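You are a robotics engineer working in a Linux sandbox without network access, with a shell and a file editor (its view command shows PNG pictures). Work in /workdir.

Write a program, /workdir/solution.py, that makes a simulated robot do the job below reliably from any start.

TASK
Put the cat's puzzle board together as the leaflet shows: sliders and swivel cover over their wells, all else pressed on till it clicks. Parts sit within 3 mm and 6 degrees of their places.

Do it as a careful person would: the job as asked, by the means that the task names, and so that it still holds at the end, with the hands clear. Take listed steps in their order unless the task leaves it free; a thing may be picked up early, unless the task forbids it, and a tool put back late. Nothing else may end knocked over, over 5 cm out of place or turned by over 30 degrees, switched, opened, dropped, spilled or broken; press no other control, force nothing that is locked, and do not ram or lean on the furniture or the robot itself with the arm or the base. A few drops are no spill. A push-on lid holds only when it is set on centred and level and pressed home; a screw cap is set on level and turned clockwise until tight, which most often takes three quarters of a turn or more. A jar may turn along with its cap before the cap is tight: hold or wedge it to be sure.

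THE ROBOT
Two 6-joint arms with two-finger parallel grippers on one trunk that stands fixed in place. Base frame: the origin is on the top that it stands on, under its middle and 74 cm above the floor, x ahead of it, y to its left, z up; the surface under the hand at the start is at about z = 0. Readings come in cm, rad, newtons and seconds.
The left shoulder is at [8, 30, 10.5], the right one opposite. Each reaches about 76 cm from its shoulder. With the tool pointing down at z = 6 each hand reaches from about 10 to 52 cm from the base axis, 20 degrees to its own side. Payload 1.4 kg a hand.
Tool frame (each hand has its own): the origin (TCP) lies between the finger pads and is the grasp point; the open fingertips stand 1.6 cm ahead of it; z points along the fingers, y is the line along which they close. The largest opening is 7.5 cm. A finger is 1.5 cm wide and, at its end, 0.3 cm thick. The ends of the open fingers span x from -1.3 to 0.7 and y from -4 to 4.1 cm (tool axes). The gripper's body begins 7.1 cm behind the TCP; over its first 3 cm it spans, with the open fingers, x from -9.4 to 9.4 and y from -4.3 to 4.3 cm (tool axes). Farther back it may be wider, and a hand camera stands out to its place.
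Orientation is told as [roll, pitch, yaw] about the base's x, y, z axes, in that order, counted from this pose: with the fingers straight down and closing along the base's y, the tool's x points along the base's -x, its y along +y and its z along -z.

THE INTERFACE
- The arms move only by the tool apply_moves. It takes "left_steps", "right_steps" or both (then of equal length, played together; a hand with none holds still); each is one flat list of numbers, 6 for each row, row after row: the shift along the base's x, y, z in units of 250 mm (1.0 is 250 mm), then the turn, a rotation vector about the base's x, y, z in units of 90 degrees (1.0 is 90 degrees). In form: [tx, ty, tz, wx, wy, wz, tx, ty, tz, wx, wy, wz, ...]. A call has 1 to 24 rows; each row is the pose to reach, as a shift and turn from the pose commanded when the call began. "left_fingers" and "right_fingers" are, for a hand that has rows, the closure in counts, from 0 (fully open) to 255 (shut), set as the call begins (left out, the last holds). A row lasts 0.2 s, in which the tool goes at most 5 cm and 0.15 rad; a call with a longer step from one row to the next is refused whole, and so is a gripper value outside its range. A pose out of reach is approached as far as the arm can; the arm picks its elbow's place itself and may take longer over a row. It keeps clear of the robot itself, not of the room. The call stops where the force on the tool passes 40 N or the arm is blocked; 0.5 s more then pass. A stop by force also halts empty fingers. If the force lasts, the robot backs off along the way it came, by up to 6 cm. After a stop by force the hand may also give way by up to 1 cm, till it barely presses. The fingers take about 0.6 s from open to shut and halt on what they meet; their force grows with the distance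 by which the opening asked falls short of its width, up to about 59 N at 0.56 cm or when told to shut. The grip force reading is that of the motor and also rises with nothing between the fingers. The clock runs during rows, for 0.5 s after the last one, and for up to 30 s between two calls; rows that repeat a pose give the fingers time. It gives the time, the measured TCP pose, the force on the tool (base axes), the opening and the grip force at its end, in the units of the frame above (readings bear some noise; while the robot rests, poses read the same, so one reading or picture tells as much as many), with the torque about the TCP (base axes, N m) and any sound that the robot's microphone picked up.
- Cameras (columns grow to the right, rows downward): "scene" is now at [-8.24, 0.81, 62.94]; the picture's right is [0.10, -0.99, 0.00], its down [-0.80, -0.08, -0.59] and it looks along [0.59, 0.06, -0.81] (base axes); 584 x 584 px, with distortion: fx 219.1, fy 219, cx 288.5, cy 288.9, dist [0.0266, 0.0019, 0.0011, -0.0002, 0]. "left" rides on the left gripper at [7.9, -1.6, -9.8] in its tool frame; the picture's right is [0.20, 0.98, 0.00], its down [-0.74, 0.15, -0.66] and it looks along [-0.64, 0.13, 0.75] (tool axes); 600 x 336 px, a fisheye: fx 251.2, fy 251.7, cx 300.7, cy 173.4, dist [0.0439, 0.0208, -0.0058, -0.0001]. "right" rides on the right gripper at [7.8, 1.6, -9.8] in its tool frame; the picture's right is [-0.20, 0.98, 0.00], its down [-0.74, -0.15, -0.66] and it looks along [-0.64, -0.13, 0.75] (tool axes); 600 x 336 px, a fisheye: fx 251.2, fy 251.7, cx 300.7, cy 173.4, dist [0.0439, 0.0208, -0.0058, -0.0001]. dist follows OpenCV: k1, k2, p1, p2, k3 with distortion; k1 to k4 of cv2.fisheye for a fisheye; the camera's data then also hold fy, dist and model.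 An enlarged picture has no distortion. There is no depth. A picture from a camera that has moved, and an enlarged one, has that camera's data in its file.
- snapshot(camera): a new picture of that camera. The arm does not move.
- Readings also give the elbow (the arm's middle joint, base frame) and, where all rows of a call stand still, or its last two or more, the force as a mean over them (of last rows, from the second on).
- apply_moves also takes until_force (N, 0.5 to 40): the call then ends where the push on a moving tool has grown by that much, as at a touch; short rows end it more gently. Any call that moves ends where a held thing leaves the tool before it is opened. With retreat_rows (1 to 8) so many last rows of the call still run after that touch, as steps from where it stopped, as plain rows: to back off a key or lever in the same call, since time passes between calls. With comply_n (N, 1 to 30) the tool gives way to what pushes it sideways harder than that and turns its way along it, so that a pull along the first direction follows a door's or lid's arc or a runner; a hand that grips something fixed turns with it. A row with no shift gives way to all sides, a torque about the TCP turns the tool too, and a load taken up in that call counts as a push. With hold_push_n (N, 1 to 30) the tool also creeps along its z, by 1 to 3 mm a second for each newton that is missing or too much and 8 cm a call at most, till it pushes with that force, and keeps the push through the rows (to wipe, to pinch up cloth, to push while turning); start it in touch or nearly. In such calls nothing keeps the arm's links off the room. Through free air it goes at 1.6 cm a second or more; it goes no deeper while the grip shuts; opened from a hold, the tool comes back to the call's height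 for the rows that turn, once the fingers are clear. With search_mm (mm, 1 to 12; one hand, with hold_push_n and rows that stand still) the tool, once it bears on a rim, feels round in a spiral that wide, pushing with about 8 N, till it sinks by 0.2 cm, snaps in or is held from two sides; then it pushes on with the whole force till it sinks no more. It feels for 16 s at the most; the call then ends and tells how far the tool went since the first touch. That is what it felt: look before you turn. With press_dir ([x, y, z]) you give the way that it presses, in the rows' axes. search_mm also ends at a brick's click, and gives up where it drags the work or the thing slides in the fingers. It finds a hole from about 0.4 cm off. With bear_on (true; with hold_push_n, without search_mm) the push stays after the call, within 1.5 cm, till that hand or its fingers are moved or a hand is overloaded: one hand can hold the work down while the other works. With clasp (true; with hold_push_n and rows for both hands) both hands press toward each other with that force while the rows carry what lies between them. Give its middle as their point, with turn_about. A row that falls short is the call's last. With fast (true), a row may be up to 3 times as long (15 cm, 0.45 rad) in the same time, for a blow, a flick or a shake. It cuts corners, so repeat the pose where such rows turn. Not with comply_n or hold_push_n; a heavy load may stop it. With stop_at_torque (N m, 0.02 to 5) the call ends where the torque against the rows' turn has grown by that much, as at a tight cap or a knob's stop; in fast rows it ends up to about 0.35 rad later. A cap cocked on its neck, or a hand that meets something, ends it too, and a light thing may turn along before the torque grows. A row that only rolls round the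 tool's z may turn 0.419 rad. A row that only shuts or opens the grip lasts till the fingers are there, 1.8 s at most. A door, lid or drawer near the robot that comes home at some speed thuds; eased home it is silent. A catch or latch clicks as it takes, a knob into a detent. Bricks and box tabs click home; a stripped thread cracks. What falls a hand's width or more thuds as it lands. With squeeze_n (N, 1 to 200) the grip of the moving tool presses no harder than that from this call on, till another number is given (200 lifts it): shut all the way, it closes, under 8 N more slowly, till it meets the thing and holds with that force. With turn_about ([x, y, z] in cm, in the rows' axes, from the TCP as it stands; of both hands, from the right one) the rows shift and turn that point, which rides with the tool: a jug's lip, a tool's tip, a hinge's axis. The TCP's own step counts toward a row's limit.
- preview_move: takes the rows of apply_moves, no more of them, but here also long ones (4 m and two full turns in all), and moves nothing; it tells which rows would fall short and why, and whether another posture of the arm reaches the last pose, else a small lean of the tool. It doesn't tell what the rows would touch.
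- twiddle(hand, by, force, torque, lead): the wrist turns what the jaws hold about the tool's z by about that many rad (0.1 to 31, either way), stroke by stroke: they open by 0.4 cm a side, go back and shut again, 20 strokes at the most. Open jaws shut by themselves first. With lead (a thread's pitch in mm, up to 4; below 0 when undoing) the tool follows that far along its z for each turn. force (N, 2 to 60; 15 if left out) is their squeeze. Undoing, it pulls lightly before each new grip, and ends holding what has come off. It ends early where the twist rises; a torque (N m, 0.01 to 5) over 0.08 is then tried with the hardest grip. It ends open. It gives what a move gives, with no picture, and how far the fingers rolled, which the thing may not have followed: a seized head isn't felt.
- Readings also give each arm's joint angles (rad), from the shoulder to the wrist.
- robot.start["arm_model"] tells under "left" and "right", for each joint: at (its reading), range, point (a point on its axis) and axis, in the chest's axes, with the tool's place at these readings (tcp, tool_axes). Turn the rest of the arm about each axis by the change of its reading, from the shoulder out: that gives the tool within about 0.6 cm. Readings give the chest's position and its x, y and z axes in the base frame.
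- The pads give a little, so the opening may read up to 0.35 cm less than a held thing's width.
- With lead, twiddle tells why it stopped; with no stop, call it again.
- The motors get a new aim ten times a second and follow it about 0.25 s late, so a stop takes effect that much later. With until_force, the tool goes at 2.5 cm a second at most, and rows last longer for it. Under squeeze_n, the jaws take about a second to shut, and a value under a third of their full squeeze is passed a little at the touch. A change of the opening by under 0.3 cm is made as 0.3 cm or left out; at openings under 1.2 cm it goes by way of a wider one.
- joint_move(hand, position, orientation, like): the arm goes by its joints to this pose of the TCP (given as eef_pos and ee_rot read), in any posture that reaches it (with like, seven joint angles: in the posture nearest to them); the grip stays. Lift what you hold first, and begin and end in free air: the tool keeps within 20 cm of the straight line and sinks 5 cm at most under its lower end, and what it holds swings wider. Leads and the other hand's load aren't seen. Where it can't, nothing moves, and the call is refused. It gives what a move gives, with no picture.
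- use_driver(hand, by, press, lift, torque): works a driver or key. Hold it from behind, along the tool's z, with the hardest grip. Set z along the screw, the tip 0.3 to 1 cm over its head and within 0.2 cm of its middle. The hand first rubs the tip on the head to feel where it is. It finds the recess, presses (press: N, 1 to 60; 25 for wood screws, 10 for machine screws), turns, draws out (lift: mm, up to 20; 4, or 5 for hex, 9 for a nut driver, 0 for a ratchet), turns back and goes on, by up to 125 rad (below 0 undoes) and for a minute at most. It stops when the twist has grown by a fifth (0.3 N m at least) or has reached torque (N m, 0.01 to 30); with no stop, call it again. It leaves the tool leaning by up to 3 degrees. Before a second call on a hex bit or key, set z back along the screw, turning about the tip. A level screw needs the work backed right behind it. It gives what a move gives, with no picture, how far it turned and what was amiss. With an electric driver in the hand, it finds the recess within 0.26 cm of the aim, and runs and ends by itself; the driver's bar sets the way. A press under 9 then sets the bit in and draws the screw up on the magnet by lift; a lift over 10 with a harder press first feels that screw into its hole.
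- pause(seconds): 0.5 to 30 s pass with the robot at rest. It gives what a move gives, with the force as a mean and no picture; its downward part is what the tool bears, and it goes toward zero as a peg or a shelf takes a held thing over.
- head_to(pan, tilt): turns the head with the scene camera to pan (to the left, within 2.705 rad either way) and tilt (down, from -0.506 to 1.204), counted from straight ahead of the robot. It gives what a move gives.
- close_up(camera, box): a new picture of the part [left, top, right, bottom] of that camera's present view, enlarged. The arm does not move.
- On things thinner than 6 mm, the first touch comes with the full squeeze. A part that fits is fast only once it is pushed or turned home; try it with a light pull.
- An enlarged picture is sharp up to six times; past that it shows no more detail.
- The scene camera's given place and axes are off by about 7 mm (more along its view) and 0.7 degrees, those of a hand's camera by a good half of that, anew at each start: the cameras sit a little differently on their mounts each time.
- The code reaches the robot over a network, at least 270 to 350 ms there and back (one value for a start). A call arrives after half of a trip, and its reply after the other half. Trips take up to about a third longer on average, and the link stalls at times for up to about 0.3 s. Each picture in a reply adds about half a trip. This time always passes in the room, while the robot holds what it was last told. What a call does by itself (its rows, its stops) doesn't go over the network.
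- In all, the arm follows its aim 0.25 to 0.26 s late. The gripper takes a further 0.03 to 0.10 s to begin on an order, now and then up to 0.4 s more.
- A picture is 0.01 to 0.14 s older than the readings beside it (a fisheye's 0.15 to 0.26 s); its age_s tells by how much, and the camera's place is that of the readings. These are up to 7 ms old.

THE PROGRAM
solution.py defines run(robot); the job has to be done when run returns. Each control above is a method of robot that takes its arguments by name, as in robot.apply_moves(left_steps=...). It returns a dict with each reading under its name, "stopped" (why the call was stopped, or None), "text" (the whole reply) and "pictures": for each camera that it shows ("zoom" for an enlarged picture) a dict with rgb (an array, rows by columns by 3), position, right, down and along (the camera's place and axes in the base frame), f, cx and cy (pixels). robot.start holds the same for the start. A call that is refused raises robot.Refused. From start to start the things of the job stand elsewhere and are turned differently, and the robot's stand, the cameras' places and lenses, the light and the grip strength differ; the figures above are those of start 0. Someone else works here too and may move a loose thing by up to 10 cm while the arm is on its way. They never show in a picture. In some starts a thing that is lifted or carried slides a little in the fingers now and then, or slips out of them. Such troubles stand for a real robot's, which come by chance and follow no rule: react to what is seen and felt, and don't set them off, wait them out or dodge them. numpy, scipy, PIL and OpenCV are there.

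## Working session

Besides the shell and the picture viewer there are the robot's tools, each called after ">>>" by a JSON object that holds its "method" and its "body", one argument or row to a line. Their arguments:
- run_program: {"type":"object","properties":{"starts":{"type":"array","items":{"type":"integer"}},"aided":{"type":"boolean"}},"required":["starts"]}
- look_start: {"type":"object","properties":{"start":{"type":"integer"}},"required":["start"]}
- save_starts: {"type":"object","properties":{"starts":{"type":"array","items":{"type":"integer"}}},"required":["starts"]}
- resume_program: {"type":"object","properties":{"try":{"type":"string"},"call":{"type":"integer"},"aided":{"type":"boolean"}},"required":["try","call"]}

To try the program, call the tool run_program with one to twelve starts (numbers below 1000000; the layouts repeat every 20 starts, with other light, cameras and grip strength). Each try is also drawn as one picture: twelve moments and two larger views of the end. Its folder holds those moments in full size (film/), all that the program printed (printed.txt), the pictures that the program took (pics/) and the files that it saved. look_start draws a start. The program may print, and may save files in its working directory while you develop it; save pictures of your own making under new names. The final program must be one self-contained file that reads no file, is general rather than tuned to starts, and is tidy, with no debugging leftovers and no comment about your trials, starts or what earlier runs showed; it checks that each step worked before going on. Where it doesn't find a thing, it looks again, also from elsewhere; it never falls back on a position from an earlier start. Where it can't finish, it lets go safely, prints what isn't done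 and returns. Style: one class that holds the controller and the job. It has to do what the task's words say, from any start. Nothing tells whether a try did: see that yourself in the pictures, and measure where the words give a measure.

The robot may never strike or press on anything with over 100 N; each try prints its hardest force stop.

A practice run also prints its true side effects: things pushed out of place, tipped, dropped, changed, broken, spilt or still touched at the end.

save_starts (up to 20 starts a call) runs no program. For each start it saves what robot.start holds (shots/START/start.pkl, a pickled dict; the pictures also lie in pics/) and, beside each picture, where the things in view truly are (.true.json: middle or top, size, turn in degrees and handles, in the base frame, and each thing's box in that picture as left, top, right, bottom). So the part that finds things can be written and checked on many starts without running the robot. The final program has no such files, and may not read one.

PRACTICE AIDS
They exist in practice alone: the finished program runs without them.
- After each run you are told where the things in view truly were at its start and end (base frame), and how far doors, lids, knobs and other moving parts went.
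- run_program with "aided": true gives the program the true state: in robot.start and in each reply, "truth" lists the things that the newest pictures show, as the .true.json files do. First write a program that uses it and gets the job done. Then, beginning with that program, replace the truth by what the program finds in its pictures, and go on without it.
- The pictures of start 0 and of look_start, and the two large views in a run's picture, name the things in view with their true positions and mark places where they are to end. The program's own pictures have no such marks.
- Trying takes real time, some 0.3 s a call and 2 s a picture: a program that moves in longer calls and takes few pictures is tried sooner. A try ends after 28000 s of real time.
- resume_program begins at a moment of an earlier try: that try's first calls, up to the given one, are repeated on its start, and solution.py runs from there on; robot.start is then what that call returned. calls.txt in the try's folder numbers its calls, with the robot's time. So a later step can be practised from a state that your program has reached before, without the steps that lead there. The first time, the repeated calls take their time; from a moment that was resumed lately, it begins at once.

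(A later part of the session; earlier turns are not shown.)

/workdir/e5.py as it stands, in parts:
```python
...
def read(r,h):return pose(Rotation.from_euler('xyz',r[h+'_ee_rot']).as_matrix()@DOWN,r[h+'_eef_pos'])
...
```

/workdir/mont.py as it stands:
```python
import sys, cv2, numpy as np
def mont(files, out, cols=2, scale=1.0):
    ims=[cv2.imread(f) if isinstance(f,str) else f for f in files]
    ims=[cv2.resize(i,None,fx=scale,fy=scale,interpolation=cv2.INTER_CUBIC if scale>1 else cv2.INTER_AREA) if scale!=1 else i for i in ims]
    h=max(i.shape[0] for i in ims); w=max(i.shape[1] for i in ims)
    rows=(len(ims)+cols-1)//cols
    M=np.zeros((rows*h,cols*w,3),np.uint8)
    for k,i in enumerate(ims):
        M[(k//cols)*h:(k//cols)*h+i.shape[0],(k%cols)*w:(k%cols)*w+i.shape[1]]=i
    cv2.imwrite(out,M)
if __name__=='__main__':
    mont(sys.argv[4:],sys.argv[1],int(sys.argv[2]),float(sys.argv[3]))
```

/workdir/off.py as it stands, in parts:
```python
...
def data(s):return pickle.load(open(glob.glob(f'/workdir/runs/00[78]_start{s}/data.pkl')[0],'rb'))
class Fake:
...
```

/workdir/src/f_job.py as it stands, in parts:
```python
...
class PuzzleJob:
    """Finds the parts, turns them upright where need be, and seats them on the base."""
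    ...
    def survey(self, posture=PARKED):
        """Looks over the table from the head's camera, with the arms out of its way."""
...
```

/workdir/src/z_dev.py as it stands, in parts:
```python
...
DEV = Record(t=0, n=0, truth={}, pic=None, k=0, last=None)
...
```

```bash
cd /workdir; sed -n 370,720p src/f_job.py
```

```text
        self.misses.append((kind, point))
        self.loose = [part for part in self.loose if part.at is not point]

    def search(self, kind):
        """Looks for a part that isn't on the list: from the head, then from the hands."""
        self.survey()
        spots = [np.array([x, y * side, 1.0]) for side in (1, -1) for x, y in
                 ((15, 46), (30, 50), (46, 44), (46, 26), (28, 32), (18, 14))]
        for spot in spots:
            if not self.of_kind(kind, spot):
                arm = self.arms[int(spot[1] < 0)]
                self.calibrate(arm)
                if self.look_at(arm, spot):
                    self.scan(self.hand_view(arm), self.in_front(arm))
        if not self.of_kind(kind, Z):
            raise RuntimeError(f"no {kind.name} is found")

    # ---- planning

    def holds(self, kind, T, loose, strict=1.0):
        """For each arm and hold, the effort of having a part at T, and the tool's best pose for that."""
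        if not kind.order and abs(T[2, 2]) < 0.999:
            T = pose(np.c_[np.cross(unit(np.cross(Z, T[:3, 2])), T[:3, 2]), unit(np.cross(Z, T[:3, 2])), T[:3, 2]], T[:3, 3])
        cost, tools = zip(*(self.effort(arm, T @ kind.grasps, kind.width + PLAY, loose) for arm in self.arms))
        cost, tools = np.array(cost), np.array(tools)
        best = cost.argmin(-1)[..., None]
        tools = np.take_along_axis(tools, best[..., None, None], 2)[:, :, 0]
        steep = np.where(-tools[..., 2, 2] < np.cos(42 * DEG), np.inf, 0) if strict > 1 else 0
        return Record(T=T, cost=strict * cost.min(-1) + steep, tools=tools)

    def free_spots(self, kind, part, loose):
        """A few level places with room all round, where a part may be set down."""
        spots = grid((15, 50), (self.boards[1][1, 3] - 8, self.boards[0][1, 3] + 8), 0, 2.0).reshape(-1, 3)
        rim = spots[:, None] + np.vstack([circle(r, n=12) for r in np.array([0.5, 1]) * (kind.shape.radius + 0.8)])
        tops = np.zeros(rim.shape[:2])
        for shape, T in self.ground():
            tops[distance(shape, apply(inv(T), rim + 0.4 * Z), 1) < 0] = T[2, 3]
        spots[:, 2] = tops[:, 0]
        solids = loose + [(LEAFLET, self.leaflet), (BASE, self.base)] + self.seated()
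        room = gap(spots + [0, 0, 50 + 1.5], [(shape, shift(50 * Z) @ T) for shape, T in solids], 12) - kind.shape.radius
        room = np.where((np.ptp(tops, axis=1) == 0) & (spots[:, 2] < BASE_TOP), room, -1)
        merit, chosen = np.minimum(room, 6) - 0.05 * np.linalg.norm(spots - part.at, axis=1), []
        for k in np.argsort(-merit):
            if room[k] > 1.5 and len(chosen) < 14 and all(np.linalg.norm(spots[k] - c) > 7 for c in chosen):
                chosen.append(spots[k])
        return chosen

    def stopovers(self, kind, spot):
        """Poses in which a part may be set down at a spot: upright, or lying with its top toward an arm."""
        turns = about(Z, np.arange(0, 360 / kind.order, 30) * DEG) if kind.order else [np.eye(3)]
        if not kind.order:
            foot = min((arm.build.foot for arm in self.arms), key=lambda p: np.linalg.norm(p - spot))
            lying = kind.rests[1]
            toward = np.arctan2(*(foot - spot)[1::-1]) - np.arctan2(lying[1, 2], lying[0, 2])
            turns = [*turns, *about(Z, toward + np.array([0, 1, -1])) @ lying]
        return [pose(R, spot - R @ kind.shape.middle * [1, 1, 0] - Z * (kind.shape.points @ R[2]).min()) for R in turns]

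    def plan(self, part, seat):
        """The first move of the easiest way to seat a part: (effort, arm, tool pose, stopover or None)."""
        kind, loose = part.kind, self.solids(other for other in self.loose if other is not part)
        here, there = self.holds(kind, part.T, loose), self.holds(kind, seat, loose, 2.0)
        change = np.array([[0.5 * arm.parked] for arm in self.arms])
        total, stops = (here.cost + change + there.cost)[None], [None]
        if total.min() > 3.5:
            ways = [self.holds(kind, T, loose) for spot in self.free_spots(kind, part, loose)
                    for T in self.stopovers(kind, spot)]
            if ways:
                costs = np.array([way.cost for way in ways])
                onward = 2.5 + (costs + there.cost).min((1, 2))
                between = 2.5 + (costs[:, None] + costs).min((2, 3))
                for _ in range(2):
                    onward = np.minimum(onward, (between + onward).min(1))
                total = np.vstack([total, here.cost + change + costs + onward[:, None, None]])
                stops += [way.T for way in ways]
        stop, hand, hold = np.unravel_index(total.argmin(), total.shape)
        log("plan", kind.name, "direct %.1f best %.1f" % (total[0].min(), total.min()), hand, "pick %.1f" % here.cost[hand, hold], "lean %.0f" % (angle(here.tools[hand, hold, :3, 2], -Z) / DEG), None if not stop else (stops[stop][:3, 3].round(0), round(stops[stop][2, 2], 1)))  #D
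        return total.min(), self.arms[hand], here.tools[hand, hold], stops[stop]

    # ---- handling

    def pick(self, arm, part, tool):
        """Takes a part, after a last look at it from just above."""
        kind, opening = part.kind, min(part.kind.width + PLAY, 7.45)
        grasp = inv(part.T) @ tool
        self.travel(arm, self.joints(arm, shift(HOVER * Z) @ tool), opening)
        view = self.hand_view(arm, part.at, kind.shape.radius + 1.5)
        others = self.in_front(arm) + [(*s, 0.15) for s in self.seated() + self.solids(p for p in self.loose if p is not part)]
        found = self.locate(arm, view, kind.shape, part.T, spread([0.25, 0.25, 0.12], 1.5), others, least=0.45)
        if not found.ok:
            self.misses.append((kind, part.at))
            raise RuntimeError(f"the {kind.name} isn't where it was")
        tool = pose(tool[:3, :3], tool[:3, 3] + apply(found.T, [kind.point])[0] - apply(part.T, [kind.point])[0])
        self.line(arm, shift(1.5 * Z) @ tool)
        reply = self.line(arm, tool, 0.6)
        self.loose = [other for other in self.loose if other is not part]
        log("at grasp", tw(tool, self.tool(arm)), reply["stopped"], reply[arm.hand + "_force"])  #D
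        self.grip(arm, 0)
        arm.held = Record(kind=kind, T=inv(self.tool(arm)) @ found.T, width=arm.opening)
        log("gripped", kind.name, arm.opening)  #D
        if abs(arm.opening + 0.1 - kind.width) > 0.45:
            arm.held = None
            self.grip(arm, opening)
            raise RuntimeError(f"the fingers didn't close on the {kind.name}")
        self.rise(arm, HOVER)

    def check_hold(self, arm, hiding=()):
        """Measures how the part sits in the fingers."""
        held = arm.held
        if arm.opening < held.width - 0.6:
            arm.held = None
            raise RuntimeError(f"the {held.kind.name} slipped out")
        shape = held.kind.shape
        view = self.hand_view(arm, middle_of(shape, self.tool(arm) @ held.T), shape.radius + 1.2)
        tool = self.tool(arm)
        for shifts, turns in (([0.25, 0.12, 0.25], [3, 4, 4]), ([0.7, 0.15, 0.7], [5, 15, 8])):
            found = self.locate(arm, view, shape, tool @ held.T, recast(tool[:3, :3], spread(shifts, turns)),
                                self.in_front(arm)[:2] + list(hiding), True, least=0.55)
            if found.ok:
                held.T = inv(self.tool(arm)) @ found.T
                return
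        raise RuntimeError(f"the {held.kind.name} isn't seen in the fingers")

    def carry(self, arm, T, height):
        """Carries the held part to above a pose, and gives that pose as it is best turned."""
        held = arm.held
        twins = T @ held.kind.turns
        cost, _ = self.effort(arm, twins @ inv(held.T), held.kind.width + PLAY / 2, self.solids(self.loose), margin=0.05)
        if cost.min() == np.inf:
            raise RuntimeError(f"the {held.kind.name} can't be set down as it is held")
        self.travel(arm, self.joints(arm, shift(height * Z) @ twins[cost.argmin()] @ inv(held.T)))
        return twins[cost.argmin()]

    def release(self, arm):
        self.grip(arm, arm.opening + 1.2)
        arm.held = None
        self.rise(arm, HOVER)

    def set_down(self, arm, T):
        """Sets the held part down at a stopover."""
        kind = arm.held.kind
        T = self.carry(arm, T, 3.0)
        self.check_hold(arm)
        T = nearest_twin(kind, T, self.tool(arm) @ arm.held.T)
        self.line(arm, shift(Z) @ T @ inv(arm.held.T))
        reply = self.line(arm, shift(-0.1 * Z) @ T @ inv(arm.held.T), 0.3)
        log("set down", tw(T, self.tool(arm) @ arm.held.T), reply["stopped"], reply[arm.hand + "_force"])  #D
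        self.release(arm)
        self.loose.append(Record(kind=kind, T=T, at=middle_of(kind.shape, T), score=2.0, share=1.0))

    def seat_seen(self, arm, step):
        """Measures the held part and its seat, and gives the seat's pose, turned like the part."""
        base = self.base_seen(arm, self.hand_view(arm))
        before = self.eye(arm)
        self.check_hold(arm, [(BASE, shift(-0.1 * Z) @ base, 0)])
        part = self.tool(arm) @ arm.held.T
        seat = nearest_twin(step.kind, self.eye(arm) @ inv(before) @ base @ step.seat, part)
        log("off", tw(seat, part), "in base", middle_of(step.kind.shape, inv(base) @ part).round(2))  #D
        return seat

    def insert(self, arm, step):
        """Lowers the held part into its seat, lifting and aiming anew while it hangs on an edge."""
        kind, held = step.kind, arm.held
        self.carry(arm, self.base @ step.seat, kind.entry + 2.5)
        self.clicked = False
        for dither in np.vstack([np.zeros((2, 3)), circle(0.11, n=4)]):
            for height in (kind.entry + 1.1, kind.entry + 0.35):
                self.line(arm, shift(height * Z + dither) @ self.seat_seen(arm, step) @ inv(held.T), 0.5)
            seat = self.seat_seen(arm, step)
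            reply = self.line(arm, shift(dither - 0.1 * Z) @ seat @ inv(held.T), 0.3, True, until_force=18)
            log("lowered", tw(seat, self.tool(arm) @ held.T), reply[arm.hand + "_force"])  #D
            seat = self.seat_seen(arm, step)
            if self.clicked or self.engaged(step, step.seat @ inv(seat) @ self.tool(arm) @ held.T):
                if step.clicks and not self.clicked:
                    reply = self.send(arm, np.zeros((6, 6)), hold_push_n=20, press_dir=[0, 0, -1])
                    log("pushed", tw(seat, self.tool(arm) @ held.T), reply[arm.hand + "_force"])  #D
                    self.line(arm, shift(0.8 * Z) @ self.tool(arm), 0.4)
                return self.release(arm)
            self.line(arm, shift((kind.entry + 1.8) * Z) @ seat @ inv(held.T))
        raise RuntimeError(f"the {kind.name} doesn't go into its seat")

    def engaged(self, step, T):
        """Whether a part, at a pose in the base's frame, is down in its seat or on its way to its end."""
        ends = step.seat[:3, 3], step.end[:3, 3]
        off = T[:3, 3] - np.clip(T[:3, 3], np.minimum(*ends) - 0.6 * X * (step.kind is SLIDER), np.maximum(*ends))
        return np.linalg.norm(off[:2]) < 0.3 and off[2] < 0.2 + 0.15 * step.clicks and angle(T[:3, 2], Z) < 4.5 * DEG

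    def measure(self, arm, kind, place):
        """Where a part sits that should be at a place on the base; both in the base's frame."""
        base = self.base_seen(arm, self.hand_view(arm), [(kind.shape, self.base @ place)])
        view = self.hand_view(arm, middle_of(kind.shape, base @ place), kind.shape.radius + 1.5)
        others = self.in_front(arm) + [(shape, base @ inv(self.base) @ T, 0.15) for shape, T in self.seated()]
        others.append((BASE, shift(-0.1 * Z) @ base, 0))
        found = fit(view, kind.shape, base @ place, spread(0.25, 4), others, count=260)
        keep(view, [(kind.shape, found.T)], others, ("measure", base @ place, found, base))  #D
        log("measure", kind.name, "m%.2f" % found.match, tw(place, inv(base) @ found.T))  #D
        if found.match < 0.5:
            raise RuntimeError(f"the {kind.name} isn't seen on its seat")
        return inv(base) @ found.T

    def approach(self, tools, opening, handicap):
        """Brings a hand over the easiest of several ways (columns) through tool poses in the base's frame."""
        cost = handicap + np.array([self.effort(arm, self.base @ tools, opening, self.solids(self.loose), 3.0)[0].sum(0)
                                    + arm.parked for arm in self.arms])
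        log("approach", cost.min(1))  #D
        if cost.min() == np.inf:
            raise RuntimeError("a seated part is out of reach")
        hand, way = np.unravel_index(cost.argmin(), cost.shape)
        arm = self.arms[hand]
        self.calibrate(arm)
        self.travel(arm, self.joints(arm, shift(3 * Z) @ self.base @ tools[0, way]), opening)
        return arm, way

    def slide(self, kind, T, end):
        """Pushes a part by its knob, between loosely closed fingers; gives where it then sits."""
        twist = twist_to(T, nearest_twin(kind, end, T))
        knobs = apply(moved(T, np.outer(np.linspace(0, 1, 21), twist)), [kind.point])[:, 0]
        knobs[:, 2] = kind.point[2]
        length, gape = np.linalg.norm(knobs[-1] - knobs[0]), kind.width + 0.5
        along = (knobs[-1] - knobs[0]) / length
        spins = np.arctan2(along[1], along[0]) + np.outer([1, -1], np.arange(60, 121, 15) * DEG).ravel()
        R = (about(Z, spins)[:, None] @ DOWN @ about(Y, np.arange(-40, 41, 10) * DEG)).reshape(-1, 3, 3)
        tools, square = pose(R, knobs[:, None] - R @ PAD), np.abs(R[:, :, 1] @ along)
        arm, k = self.approach(tools[[0, -1]], gape + 1, 8 * (1 - square))
        base = self.base_seen(arm, self.hand_view(arm), [(kind.shape, self.base @ T)])
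        self.line(arm, base @ tools[0, k])
        self.grip(arm, gape)
        slack = shift(along * (arm.opening - kind.width) / 2 / square[k])
        for stage in (2, 5, 12, 20) if length > 2 else (20,):
            goal = base @ slack @ tools[stage, k]
            reply = self.line(arm, goal, 0.5, until_force=12)
            log("slid", tw(goal, self.tool(arm)), reply[arm.hand + "_force"])  #D
            if np.linalg.norm(twist_to(goal, self.tool(arm))[:2]) > 0.45:
                self.line(arm, shift(0.6 * (self.tool(arm) - goal)[:3, 3]) @ self.tool(arm))
                self.release(arm)
                raise RuntimeError(f"the {kind.name} is jammed")
        self.release(arm)
        return self.measure(arm, kind, nearest_twin(kind, end, T))

    def press(self, step, heading):
        """Presses a part from above with the fingertips, harder and harder till it clicks."""
        kind, spins = step.kind, np.arange(0, 360, 30) * DEG
        opening, height, flat = kind.crown
        R = (about(Z, spins)[:, None] @ DOWN @ about(Y, np.arange(-36, 37, 4) * DEG)).reshape(-1, 3, 3)
        tips = [0.05, 0, 1.6] - flat * np.outer(np.clip(5 * R[:, 2, 0], -0.6, 0.6), X)
        tools = step.seat @ pose(R, (height + 0.1) * Z - np.einsum("nij,nj->ni", R, tips))
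        arm, k = self.approach(tools[None], opening, 3 * R[:, 2, 0] ** 2 + heading * R[:, 0, 1] * R[:, 1, 1])
        for above in (1.2, 0.3):
            goal = self.base_seen(arm, self.hand_view(arm), [(kind.shape, self.base @ step.seat)]) @ tools[k]
            self.line(arm, shift(above * Z) @ goal, 0.5, True)
        self.clicked = False
        for depth in (1.0, 0.5, 0.5, 0.5, 0.5, 0.5):
            reply = self.send(arm, np.outer([0.25, 0.5, 0.75, 1, 1], [0, 0, -depth, 0, 0, 0]))
            log("press", tw(goal, self.tool(arm)), reply[arm.hand + "_force"])  #D
            if self.clicked or reply["stopped"] or (goal - self.tool(arm))[2, 3] > 1.0:
                break
        self.send(arm, np.outer(np.linspace(0.15, 1, 7), [0, 0, 4.0, 0, 0, 0]))
        return arm

    # ---- the job

    def advance(self, step):
        """Makes one move toward a step's end."""
        kind, seat = step.kind, self.base @ step.seat
        if not self.of_kind(kind, Z):
            self.search(kind)
        part = max(self.of_kind(kind, Z), key=lambda p: p.score + p.T[2, 2] - 0.02 * np.linalg.norm(p.at - seat[:3, 3]))
        part = self.inspect(kind, part.at)
        if part is None:
            return
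        T = inv(self.base) @ part.T
        if self.engaged(step, T):
            self.loose = [other for other in self.loose if other is not part]
            self.clicked = False
        else:
            cost, arm, tool, stopover = self.plan(part, seat)
            if cost == np.inf:
                self.misses.append((kind, part.at))
                raise RuntimeError(f"there is no way to take the {kind.name}")
            self.calibrate(arm)
            self.pick(arm, part, tool)
            if stopover is not None:
                return self.set_down(arm, stopover)
            self.insert(arm, step)
            T = step.seat if self.clicked and step.clicks else self.measure(arm, kind, step.seat)
            if step.clicks and self.clicked: self.measure(arm, kind, step.seat)  #D
        self.finish(step, T)

    def finish(self, step, T):
        """Takes a part that is in its seat to its end: presses it home, or slides it over its well."""
        kind = step.kind
        for attempt in range(4):
            if not self.engaged(step, T):
                raise RuntimeError(f"the {kind.name} isn't down in its seat")
            off = np.linalg.norm((apply(T, [kind.point]) - apply(step.end, [kind.point]))[0, :2])
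            step.done = self.clicked if step.clicks else off < 0.16
            if step.done:
                log("DONE", kind.name)  #D
                return
            if step.clicks:
                arm = self.press(step, (0, 2, -2, 0)[attempt])
                T = T if self.clicked else self.measure(arm, kind, step.seat)
            else:
                T = self.slide(kind, T, step.end)
        raise RuntimeError(f"the {kind.name} doesn't get to its end")

    def recover(self):
        """Frees the hands after a setback and looks at the table anew."""
        for arm in self.arms:
            if not arm.parked:
                self.rise(arm, HOVER)
            if arm.held:
                part = Record(at=self.tool(arm)[:3, 3])
                for T in (T for spot in self.free_spots(arm.held.kind, part, self.solids(self.loose))
                          for T in self.stopovers(arm.held.kind, spot)):
                    try:
                        self.set_down(arm, T)
                        break
                    except RuntimeError:
                        continue
        self.survey()

    def run(self):
        self.survey()
        for step in self.steps:
            for _ in range(9):
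                if step.done:
                    break
                try:
                    self.advance(step)
                except RuntimeError as setback:
                    log("SETBACK", setback); print("setback", setback)  #D
                    self.recover()
            if not step.done:
                print("not done:", step.kind.name)
                break
        for arm in self.arms:
            self.park(arm)


def run(robot):
    robot = dev(robot)  #D
    try:  #D
        PuzzleJob(robot).run()  #D
    except Exception:  #D
        import traceback; log(traceback.format_exc()); print(traceback.format_exc()[-600:])  #D
    return  #D
    PuzzleJob(robot).run()
```

```bash
cd /workdir; cat off.py rv.py lg; ls runs
```

```text
# offline: survey on recorded pictures with a kinematic stand-in, then plans
import sys,os,glob,pickle,time
exec(open('/workdir/solution.py').read())
def data(s):return pickle.load(open(glob.glob(f'/workdir/runs/00[78]_start{s}/data.pkl')[0],'rb'))
class Fake:
    def __init__(s,d):
        s.start,s.d,s.k=d[0],d,0;s.r=dict(d[0],stopped=None)
    def apply_moves(s,**kw):
        for h in('left','right'):
            if h+'_steps' in kw:
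                rows=np.reshape(kw[h+'_steps'],(-1,6))*ROW_UNITS;assert len(rows)<=24
                T=moved(pose(Rotation.from_euler('xyz',s.r[h+'_ee_rot']).as_matrix()@DOWN,s.r[h+'_eef_pos']),rows[-1])
                s.r[h+'_eef_pos']=T[:3,3];s.r[h+'_ee_rot']=Rotation.from_matrix(T[:3,:3]@DOWN).as_euler('xyz')
        return s.r
    def snapshot(s,camera):s.k=0;return s.d[2][0]
    def close_up(s,camera,box):s.k+=1;DEV.last=s.d[2][s.k]['truth'];DEV.truth.update({t['name']:t for t in DEV.last});return s.d[2][s.k]
keep=lambda *a:0
def log(*a):print(*a)
if __name__=='__main__':
  for s in map(int,sys.argv[1:]):
    j=PuzzleJob(Fake(data(s)));t=time.time();j.survey();print('time',time.time()-t)
    for st in j.steps:
        for p in j.of_kind(st.kind,Z)[:1]:
            t=time.time();j.plan(p,j.base@st.seat);print('   %.1fs'%(time.time()-t));j.loose=[x for x in j.loose if x is not p]
        st.done=True
# viewer / replay helpers for run folders
import sys,glob,pickle,time
for f in sorted(glob.glob('/workdir/src/[a-f]_*.py')):exec(open(f).read())
from mont import mont
np.set_printoptions(precision=2,suppress=True,linewidth=170)
KINDS=[SLIDER,BLOCK,COVER,CAP,TUNNEL,PEG]+POTS;KN={k.name:k for k in KINDS}
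def tw(A,B):
    t=twist_to(A,B);return "%s mm %s deg"%((t[:3]*10).round(1),(t[3:]/DEG).round(1))
def stream(f):
    f=open(f,'rb');C=[]
    try:
        while 1:C.append(pickle.load(f))
    except EOFError:return C
def shape_of(c,r):
    if c=='white':return BASE
    if c=='dark':return None
    return min((k.shape for k in KINDS if k.shape.colour==c),key=lambda s:abs(s.radius-r))
def views(run):
    V=stream(f'/workdir/runs/{run}/views.pkl')
    for v in V:v['run']=run
    return V
_P={}
def picfile(run,n):
    if run not in _P:
        ns=[int(l.split()[0]) for l in open(f'/workdir/runs/{run}/calls.txt') if 'snapshot' in l or 'close_up' in l]
        fs=sorted((f for f in glob.glob(f'/workdir/runs/{run}/pics/*.png') if '/000_' not in f),key=lambda f:int(f.split('/')[-1].split('_')[0]))
        _P[run]=dict(zip(ns,fs))
    return _P[run][n]
def load(k):
    rgb=cv2.imread(picfile(k['run'],int(k['pic'].split('_')[0])))[...,::-1]
    v=Record(**k['view']);v.image=cv2.GaussianBlur(np.float32(rgb*k['mean']/rgb.mean((0,1))),(0,0),.7)
    return v,[(BASE if isinstance(s,str) else s,T,m) for s,T,m in k['others']]
def overlay(v,items,others=(),n=120,r=14):
    im=np.ascontiguousarray(np.clip(v.image,0,255).astype(np.uint8)[...,::-1])
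    for sh,T in items:
        e=trace(v,sh,T,others,n)
        for p,k in zip(e.uv,e.kind):cv2.circle(im,(int(p[0]*16),int(p[1]*16)),r,[(255,0,255),(0,0,255),(0,255,0),(255,0,0),(0,255,255),(255,255,0)][k],-1,cv2.LINE_AA,4)
    return im
def show(k):
    v,o=load(k);im=overlay(v,[(shape_of(c,r),T) for c,r,T in k['items'] if c!='dark'],o,r=24)
    cv2.putText(im,k['run'][-2:]+' '+k['pic'],(5,25),0,.8,(0,0,255),2);return im
def marks(v,f,txt=''):
    im=np.ascontiguousarray(np.clip(255*(np.clip(v.image,0,255)/255)**.7,0,255).astype(np.uint8)[...,::-1])
    for p,fi,g,s in zip(*getattr(f,'dbg',[[]]*4)):
        if fi or g>.5:cv2.circle(im,(int(p[0]*16),int(p[1]*16)),26,((0,255,0) if fi else (255,255,0)) if g>.5 else (0,0,255) if s>.15 else (255,0,255),-1,cv2.LINE_AA,4)
    cv2.putText(im,txt+' m%.2f'%f.match,(5,25),0,.8,(0,0,255),2);return im
if __name__=='__main__':
    ims=[]
    for a in sys.argv[3:]:
        run,ns=a.split(':');V=views(run)
        for n in ns.split(','):
            K=[k for k in V if k['n']==int(n)]
            ims.append(show(K[-1]) if K else cv2.imread(picfile(run,int(n))))
    mont(ims,'v/a.png',int(sys.argv[1]),float(sys.argv[2]))
#!/bin/bash
# ./lg run from to  -> log lines of calls from..to, without routine lines
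awk -v a=${2:-0} -v b=${3:-9999} '/^\[/{split(substr($1,2),p,"|");n=p[1]+0} n>=a&&n<=b' runs/$1/log.txt | sed 's/np.float64//g; s/; the commanded pose now lies[^[]*//; s/the force on the tool changed by as much as was asked/touch/; s/  */ /g; s/\[ /[/g' | grep -v ' travel \|\] scan $' | cut -c1-${W:-170}
002_start0
003_start0
004_start7
005_start14
006_start6
007_start0
007_start1
007_start10
007_start11
007_start2
007_start3
007_start4
007_start5
007_start6
007_start7
007_start8
007_start9
008_start12
008_start13
008_start14
008_start15
008_start16
008_start17
008_start18
008_start19
009_start0
009_start6
010_start6
011_start6
```

```bash
cd /workdir; cat > cap1.py <<'E'
import sys
exec(open('/workdir/off.py').read().split("if __name__")[0])
from mont import mont
out=[]
def log(*a):pass
for s in range(20):
    j=PuzzleJob(Fake(data(s)));rec=[]
    j.scan=lambda view,hidden:rec.append((view,hidden))
    j.survey()
    pickle.dump((rec[2],j.leaflet,j.base,j.boards,dict(DEV.truth)),open(f'/workdir/v/sc{s}.pkl','wb'))
    print(s,end=' ',flush=True)
E
OMP_NUM_THREADS=1 python3 cap1.py
```

```text
0 1 2 3 4 5 6 7 8 9 10 11 12 13 14 15 16 17 18 19 
```

>>> {"method": "run_program", "body": {
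  "starts": [0,6,2,12],
  "aided": true
}}

```text
start 0: the program ran to its end; ended at 475 s after 262 calls; force stops 2, the hardest at 49 N; side effects: none; picture: runs/012_start0/film.png
truly, at the start (base frame, cm): cat puzzle base middle [27.6, 8.8, 2.0], turned -90.0 degrees; green slider middle [36.3, -15.2, 2.3], turned 124.0 degrees; green slider middle [21.5, -24.7, 2.2], turned -24.0 degrees; yellow swivel cover middle [31.5, -28.0, 2.3], turned -90.0 degrees; teal treat pot middle [22.2, 39.8, 3.0], turned -148.0 degrees; yellow treat pot middle [47.0, 46.1, 2.9], turned -52.0 degrees; orange treat pot middle [38.2, 31.3, 2.5], turned 75.0 degrees; purple peg middle [33.1, 46.0, 1.7], turned -34.0 degrees; purple peg middle [42.8, 39.1, 1.7], turned -94.0 degrees; purple peg middle [34.3, 38.1, 1.7], turned -12.0 degrees; red stop block middle [45.5, -16.5, 1.9], turned -136.0 degrees; blue tunnel middle [45.9, -30.3, 3.5], turned 71.0 degrees; black pin cap middle [23.6, -33.3, 1.8], turned -69.0 degrees; slider board middle [34.0, -23.5, 0.4], turned -90.0 degrees; treat pot board middle [34.0, 37.5, 0.4], turned -90.0 degrees; cat puzzle leaflet middle [60.5, 13.0, 13.3], turned -95.0 degrees
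truly, at the end (base frame, cm): cat puzzle base middle [27.6, 8.8, 2.0], turned -90.0 degrees; green slider middle [20.8, 21.4, 3.3], turned -179.0 degrees; green slider middle [20.8, 15.6, 3.3], turned -91.0 degrees; yellow swivel cover middle [20.4, -2.1, 3.3], turned -90.0 degrees; teal treat pot middle [22.2, 39.8, 3.0], turned -148.0 degrees; yellow treat pot middle [47.0, 46.1, 2.9], turned -52.0 degrees; orange treat pot middle [38.2, 31.3, 2.5], turned 75.0 degrees; purple peg middle [33.1, 46.0, 1.7], turned -34.0 degrees; purple peg middle [42.8, 39.1, 1.7], turned -94.0 degrees; purple peg middle [34.3, 38.1, 1.7], turned -12.0 degrees; red stop block middle [20.8, 9.6, 2.9], turned -90.0 degrees; blue tunnel middle [44.5, -31.1, 4.1], turned 86.0 degrees; black pin cap middle [20.4, -5.0, 4.0], turned 36.0 degrees; treat pot board middle [34.0, 37.5, 0.4], turned -90.0 degrees
setback the fingers didn't close on the tunnel
setback the fingers didn't close on the tunnel
setback there is no way to take the tunnel
setback there is no way to take the tunnel
setback there is no way to take the tunnel
setback there is no way to take the tunnel
setback there is no way to take the tunnel
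setback there is no way to take the tunnel
setback there is no way to take the tunnel
not done: tunnel

start 6: the program ran to its end; ended at 785 s after 531 calls; force stops 0; side effects: none; picture: runs/012_start6/film.png
truly, at the start (base frame, cm): cat puzzle base middle [34.9, 3.2, 2.0], turned -90.0 degrees; green slider middle [40.3, -27.8, 2.3], turned 180.0 degrees; green slider middle [33.9, -29.0, 2.3], turned -173.0 degrees; yellow swivel cover middle [27.6, -39.6, 2.1], turned -78.0 degrees; teal treat pot middle [36.6, 31.4, 3.0], turned 163.0 degrees; yellow treat pot middle [25.7, 32.8, 2.9], turned 5.0 degrees; orange treat pot middle [50.2, 42.0, 2.5], turned 76.0 degrees; purple peg middle [46.4, 29.9, 1.7], turned -83.0 degrees; purple peg middle [40.9, 38.3, 1.7], turned 1.0 degrees; purple peg middle [34.1, 38.0, 1.7], turned 102.0 degrees; red stop block middle [51.3, -17.7, 1.7], turned 140.0 degrees; blue tunnel middle [37.2, -38.7, 3.1], turned 102.0 degrees; black pin cap middle [25.8, -30.6, 1.0], turned 82.0 degrees; treat pot board middle [39.0, 32.5, 0.4], turned -90.0 degrees; slider board middle [39.0, -28.5, 0.4], turned -90.0 degrees; cat puzzle leaflet middle [66.5, 1.4, 13.3], turned -87.0 degrees
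truly, at the end (base frame, cm): cat puzzle base middle [34.9, 3.2, 2.0], turned -90.0 degrees; green slider middle [28.0, 9.9, 3.3], turned -180.0 degrees; green slider middle [28.1, 15.9, 3.3], turned -90.0 degrees; yellow swivel cover middle [27.8, -7.7, 3.3], turned -90.0 degrees; teal treat pot middle [36.6, 31.4, 3.0], turned 163.0 degrees; yellow treat pot middle [25.7, 32.8, 2.9], turned 5.0 degrees; orange treat pot middle [50.2, 42.0, 2.5], turned 76.0 degrees; purple peg middle [46.4, 29.9, 1.7], turned -83.0 degrees; purple peg middle [40.9, 38.3, 1.7], turned 1.0 degrees; purple peg middle [34.1, 38.0, 1.7], turned 102.0 degrees; red stop block middle [28.1, 4.0, 2.9], turned 179.0 degrees; blue tunnel middle [37.2, -38.7, 3.1], turned 102.0 degrees; black pin cap middle [30.6, -22.3, 1.8], turned 105.0 degrees
setback the pin cap doesn't go into its seat
setback the fingers didn't close on the pin cap
setback the fingers didn't close on the pin cap
setback the fingers didn't close on the pin cap
setback the pin cap doesn't go into its seat
setback the pin cap doesn't go into its seat
setback the fingers didn't close on the pin cap
not done: pin cap

start 2: the program ran to its end; ended at 543 s after 313 calls; force stops 3, the hardest at 54 N; side effects: none; picture: runs/012_start2/film.png
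truly, at the start (base frame, cm): cat puzzle base middle [26.7, 2.9, 2.0], turned -90.0 degrees; green slider middle [20.5, -22.5, 2.3], turned -90.0 degrees; green slider middle [28.5, -22.5, 2.3], turned -90.0 degrees; yellow swivel cover middle [21.4, -30.3, 2.3], turned 162.0 degrees; teal treat pot middle [29.0, 27.5, 3.8], turned -90.0 degrees; yellow treat pot middle [21.2, 43.8, 2.9], turned 44.0 degrees; orange treat pot middle [39.4, 33.7, 2.5], turned -179.0 degrees; purple peg middle [38.7, 40.2, 1.7], turned 76.0 degrees; purple peg middle [28.1, 38.0, 1.7], turned 110.0 degrees; purple peg middle [22.7, 33.9, 1.7], turned -44.0 degrees; red stop block middle [36.0, -21.1, 1.9], turned 31.0 degrees; blue tunnel middle [38.2, -31.6, 3.5], turned -70.0 degrees; black pin cap middle [19.9, -38.0, 1.8], turned -73.0 degrees; slider board middle [29.0, -28.5, 0.4], turned -90.0 degrees; treat pot board middle [29.0, 32.5, 0.4], turned -90.0 degrees; cat puzzle leaflet middle [57.1, -1.9, 13.3], turned -89.0 degrees
truly, at the end (base frame, cm): cat puzzle base middle [26.4, 2.8, 2.0], turned -89.0 degrees; green slider middle [19.4, 15.5, 3.3], turned -89.0 degrees; green slider middle [19.4, 9.5, 3.3], turned -89.0 degrees; yellow swivel cover middle [19.4, -8.1, 3.3], turned -89.0 degrees; teal treat pot middle [29.0, 27.5, 3.8], turned -90.0 degrees; yellow treat pot middle [21.2, 43.8, 2.9], turned 44.0 degrees; orange treat pot middle [39.4, 33.7, 2.5], turned -179.0 degrees; purple peg middle [38.7, 40.2, 1.7], turned 76.0 degrees; purple peg middle [28.1, 38.0, 1.7], turned 110.0 degrees; purple peg middle [22.7, 33.9, 1.7], turned -44.0 degrees; red stop block middle [19.6, 3.5, 2.9], turned 1.0 degrees; blue tunnel middle [31.5, -33.1, 4.6], turned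 7.0 degrees; black pin cap middle [19.4, -11.1, 4.0], turned 32.0 degrees; treat pot board middle [29.0, 32.5, 0.4], turned -90.0 degrees; slider board middle [29.0, -28.5, 0.4], turned -90.0 degrees
setback the fingers didn't close on the tunnel
setback the fingers didn't close on the tunnel
setback there is no way to take the tunnel
setback there is no way to take the tunnel
setback there is no way to take the tunnel
setback there is no way to take the tunnel
setback there is no way to take the tunnel
not done: tunnel

start 12: the program ran to its end; ended at 450 s after 275 calls; force stops 0; side effects: none; picture: runs/012_start12/film.png
truly, at the start (base frame, cm): cat puzzle base middle [32.4, -3.2, 2.0], turned -90.0 degrees; green slider middle [25.5, -27.5, 2.3], turned -90.0 degrees; green slider middle [33.5, -27.5, 2.3], turned -90.0 degrees; yellow swivel cover middle [26.2, -42.6, 2.3], turned -156.0 degrees; teal treat pot middle [33.6, 27.1, 3.0], turned 86.0 degrees; yellow treat pot middle [26.0, 22.5, 3.2], turned -90.0 degrees; orange treat pot middle [45.8, 19.7, 2.5], turned 88.0 degrees; purple peg middle [44.0, 36.0, 1.7], turned 158.0 degrees; purple peg middle [38.4, 34.0, 1.8], turned -99.0 degrees; purple peg middle [32.7, 37.0, 1.7], turned -159.0 degrees; red stop block middle [40.7, -28.0, 1.9], turned 85.0 degrees; blue tunnel middle [46.3, -37.3, 3.1], turned 151.0 degrees; black pin cap middle [26.5, -36.1, 1.8], turned -37.0 degrees; treat pot board middle [34.0, 27.5, 0.4], turned -90.0 degrees; slider board middle [34.0, -33.5, 0.4], turned -90.0 degrees; cat puzzle leaflet middle [61.2, -4.7, 13.3], turned -92.0 degrees
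truly, at the end (base frame, cm): cat puzzle base middle [32.4, -3.2, 2.0], turned -90.0 degrees; green slider middle [25.6, 9.5, 3.3], turned -89.0 degrees; green slider middle [25.6, 3.5, 3.3], turned -90.0 degrees; yellow swivel cover middle [25.3, -14.1, 3.3], turned -90.0 degrees; teal treat pot middle [33.6, 27.1, 3.0], turned 86.0 degrees; yellow treat pot middle [26.0, 22.5, 3.2], turned -90.0 degrees; orange treat pot middle [45.8, 19.7, 2.5], turned 88.0 degrees; purple peg middle [44.0, 36.0, 1.7], turned 158.0 degrees; purple peg middle [38.4, 34.0, 1.8], turned -99.0 degrees; purple peg middle [32.7, 37.0, 1.7], turned -159.0 degrees; red stop block middle [25.6, -2.5, 2.9], turned 180.0 degrees; blue tunnel middle [42.7, -37.0, 3.4], turned 122.0 degrees; black pin cap middle [25.3, -17.1, 4.0], turned 23.0 degrees
setback the fingers didn't close on the tunnel
setback there is no way to take the tunnel
setback there is no way to take the tunnel
setback there is no way to take the tunnel
setback there is no way to take the tunnel
setback there is no way to take the tunnel
setback there is no way to take the tunnel
setback there is no way to take the tunnel
setback there is no way to take the tunnel
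not done: tunnel
```

```bash
cd /workdir; ./lg 012_start0 0 250 | grep -v '^ ' | grep -v 'locate.*white match 0.9\|locate.*white match 1' | cut -c1-150 | tail -n 110
```

```text
[115|202] locate right red match 0.75 share 0.71 surprise [0.2 0.1 0. ] mm [-0.7 -0.4 -0.5] deg
[115|202] off [0.5 -0.1 1.2] mm [-0.6 -0.4 -0.7] deg in base [-0.85 -6.76 1.22]
[116|205] said: heard: snap
[116|205] pushed [1.5 0.2 -2.4] mm [-0.4 -0.6 -0.7] deg [1.6, 2.1, 20.7]
[121|210] measure stop block m0.99 [0.7 -0.3 0.7] mm [0.4 -1.2 -0.2] deg
[121|210] DONE stop block
[123|215] plan swivel cover direct 0.0 best 0.0 1 pick 0.0 lean 1 None
[125|219] locate right yellow match 0.92 share 1.00 surprise [0.1 0.5 0.1] mm [-0.2 -0.2 0.2] deg
[127|223] at grasp [-0.8 0.1 -0.2] mm [-0.1 0. 0.2] deg None [0.7, -0.6, 1.5]
[128|224] gripped swivel cover 1.46
[131|230] locate right white match 0.89 share 0.59 surprise [-0.6 -0.9 -0.9] mm [-0.2 0.2 -0. ] deg
[132|230] locate right yellow match 0.98 share 0.79 surprise [0.6 0.9 -1.2] mm [0.1 0.7 1.2] deg
[132|230] off [0.9 1.6 47.4] mm [0.4 0.4 1.5] deg in base [10.76 -7.17 6.27]
[135|232] locate right yellow match 0.93 share 0.79 surprise [-0.2 -0. 0.1] mm [-0.1 -0. -0.2] deg
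[135|232] off [-0.8 0.2 32.5] mm [-0.3 0.2 -0.4] deg in base [10.86 -7.26 4.74]
[137|235] locate right white match 0.89 share 0.51 surprise [-1.3 -0.1 -0.9] mm [-0.2 0.1 0.1] deg
[138|235] locate right yellow match 0.95 share 0.79 surprise [-0. 0. 0.] mm [-0.1 0.1 0. ] deg
[138|235] off [0.2 -0. 26.8] mm [-0.2 -0.1 -0.2] deg in base [10.89 -7.18 4.17]
[139|239] lowered [1.8 -0.2 -0.6] mm [0.3 -0. -0.3] deg [1.8, 5.5, 6.5]
[140|239] locate right white match 0.86 share 0.46 surprise [0.9 -0.8 -1.1] mm [-0.2 0.1 -0.1] deg
[141|239] locate right yellow match 0.94 share 0.77 surprise [0. -0.2 0.6] mm [-0.6 0.5 0.3] deg
[141|239] off [0.1 -0.1 0.4] mm [-0.1 0.4 0.3] deg in base [10.9 -7.19 1.54]
[145|244] measure swivel cover m0.94 [-0.1 0.1 0.3] mm [-0.2 -0.1 0.2] deg
[145|244] DONE swivel cover
[147|249] scan
[148|249] plan pin cap direct 0.4 best 0.4 1 pick 0.4 lean 8 None
[150|253] locate right black match 0.87 share 1.00 surprise [2. -0.1 -0. ] mm [-0.2 0.4 0.1] deg
[152|257] at grasp [-0.3 1.1 0.6] mm [-0.2 -0.3 0.1] deg None [0.1, -1.1, 0.5]
[153|258] gripped pin cap 1.99
[156|264] locate right white match 0.89 share 0.45 surprise [-0.3 -0.9 -1.1] mm [-0.2 0.2 0. ] deg
[157|264] locate right black match 0.98 share 0.61 surprise [0.6 0.3 -3.8] mm [-6.6 2. 0.9] deg
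[157|264] off [1.3 -0.5 31.5] mm [-6. 1.3 0. ] deg in base [13.75 -7.06 5.35]
[160|267] locate right black match 0.93 share 0.60 surprise [0. -0. -0.1] mm [-0.4 0.3 0.5] deg
[160|267] off [-0.5 0.6 21.6] mm [-1.1 0.3 0. ] deg in base [13.72 -7.26 4.36]
[163|270] locate right black match 0.98 share 0.61 surprise [0. 0. -0.] mm [0. 0. 0.4] deg
[163|270] off [-0.4 0.1 13.8] mm [0.2 0. -0. ] deg in base [13.8 -7.24 3.58]
[164|273] lowered [1.3 2.3 -1.4] mm [0.8 -0.3 0. ] deg [1.5, 4.1, 4.8]
[165|273] locate right white match 0.84 share 0.41 surprise [-0.4 -0.9 -1.3] mm [-0.1 0.2 -0. ] deg
[166|273] locate right black match 1.00 share 0.59 surprise [-1.7 -2.3 2.1] mm [-1.4 0.7 -0.1] deg
[166|273] off [-0.7 -0.2 1.2] mm [-0.5 0.4 0. ] deg in base [13.82 -7.26 2.32]
[167|276] said: heard: snap
[167|276] pushed [-0.1 0.2 -1.4] mm [-0.5 0.4 -0.1] deg [0.2, -0.1, 17.7]
[172|281] measure pin cap m0.96 [-0.3 -0.7 0. ] mm [-0.3 -0.9 0.1] deg
[172|281] DONE pin cap
[174|285] plan tunnel direct 0.2 best 0.2 1 pick 0.1 lean 0 None
[176|291] locate right blue match 0.81 share 0.90 surprise [-1.9 1.6 1.5] mm [2.3 -1.1 -0. ] deg
[178|294] said: stops so far: 1, the hardest at 49 N | stopped in row 2 (right hand): the force on the tool passed its limit at 49 N (the readings are
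[178|294] at grasp [-3.4 -0.9 41.7] mm [-1.1 -1.1 -0.2] deg stopped in row 2 (right hand): the force on the tool passed its limit at 49 N (the reading
[179|296] said: stops so far: 1, the hardest at 49 N
[179|296] gripped tunnel 0.0
[180|298] said: stops so far: 1, the hardest at 49 N
[180|298] SETBACK the fingers didn't close on the tunnel
[181|299] said: stops so far: 1, the hardest at 49 N
[182|303] said: stops so far: 1, the hardest at 49 N
[183|306] said: stops so far: 1, the hardest at 49 N
[185|306] base match 1.00 [0.1 -0.1 -0. ] mm [-0. 0. -0.] deg
[188|317] said: stops so far: 1, the hardest at 49 N
[189|317] plan tunnel direct 1.0 best 1.0 1 pick 0.6 lean 22 None
[190|323] said: stops so far: 1, the hardest at 49 N
[191|323] locate right blue match 0.97 share 0.95 surprise [-1.6 2.1 0.9] mm [0.2 -1.1 -0. ] deg
[192|325] said: stops so far: 1, the hardest at 49 N
[193|326] said: stops so far: 2, the hardest at 49 N | stopped in row 2 (right hand): the force on the tool passed its limit at 41 N (the readings are
[193|326] at grasp [1. -3.8 32.5] mm [-0.9 -1.9 -0.2] deg stopped in row 2 (right hand): the force on the tool passed its limit at 41 N (the readings 
[194|328] said: stops so far: 2, the hardest at 49 N
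[194|328] gripped tunnel 0.65
[195|329] said: stops so far: 2, the hardest at 49 N
[195|329] SETBACK the fingers didn't close on the tunnel
[196|331] said: stops so far: 2, the hardest at 49 N
[197|335] said: stops so far: 2, the hardest at 49 N
[198|338] said: stops so far: 2, the hardest at 49 N
[200|338] base match 1.00 [0. 0. -0.] mm [-0. 0. 0.] deg
[203|349] said: stops so far: 2, the hardest at 49 N
[204|349] plan tunnel direct inf best inf 0 pick inf lean 82 None
[204|349] SETBACK there is no way to take the tunnel
[205|352] said: stops so far: 2, the hardest at 49 N
[206|356] said: stops so far: 2, the hardest at 49 N
[208|356] base match 1.00 [0. -0. -0.] mm [-0. 0. -0.] deg
[211|366] said: stops so far: 2, the hardest at 49 N
[212|369] said: stops so far: 2, the hardest at 49 N
[213|369] plan tunnel direct inf best inf 0 pick inf lean 83 None
[213|369] SETBACK there is no way to take the tunnel
[214|372] said: stops so far: 2, the hardest at 49 N
[215|375] said: stops so far: 2, the hardest at 49 N
[216|378] said: stops so far: 2, the hardest at 49 N
[218|378] base match 1.00 [0. 0. -0.] mm [-0. 0. -0.] deg
[221|388] said: stops so far: 2, the hardest at 49 N
[222|388] plan tunnel direct inf best inf 0 pick inf lean 83 None
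[222|388] SETBACK there is no way to take the tunnel
[223|391] said: stops so far: 2, the hardest at 49 N
[224|395] said: stops so far: 2, the hardest at 49 N
[226|395] base match 1.00 [-0. -0. -0.] mm [-0. 0. 0.] deg
[229|405] said: stops so far: 2, the hardest at 49 N
[230|405] plan tunnel direct inf best inf 0 pick inf lean 82 None
[230|405] SETBACK there is no way to take the tunnel
[231|408] said: stops so far: 2, the hardest at 49 N
[232|413] said: stops so far: 2, the hardest at 49 N
[234|413] base match 1.00 [-0. 0. -0.] mm [-0. 0. -0.] deg
[237|422] said: stops so far: 2, the hardest at 49 N
[238|425] said: stops so far: 2, the hardest at 49 N
[239|425] plan tunnel direct inf best inf 0 pick inf lean 82 None
[239|425] SETBACK there is no way to take the tunnel
[240|428] said: stops so far: 2, the hardest at 49 N
[241|431] said: stops so far: 2, the hardest at 49 N
[242|435] said: stops so far: 2, the hardest at 49 N
[244|435] base match 1.00 [0. -0. -0.] mm [-0. 0. 0.] deg
[247|446] said: stops so far: 2, the hardest at 49 N
[248|446] plan tunnel direct inf best inf 0 pick inf lean 83 None
[248|446] SETBACK there is no way to take the tunnel
[249|448] said: stops so far: 2, the hardest at 49 N
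[250|453] said: stops so far: 2, the hardest at 49 N
```

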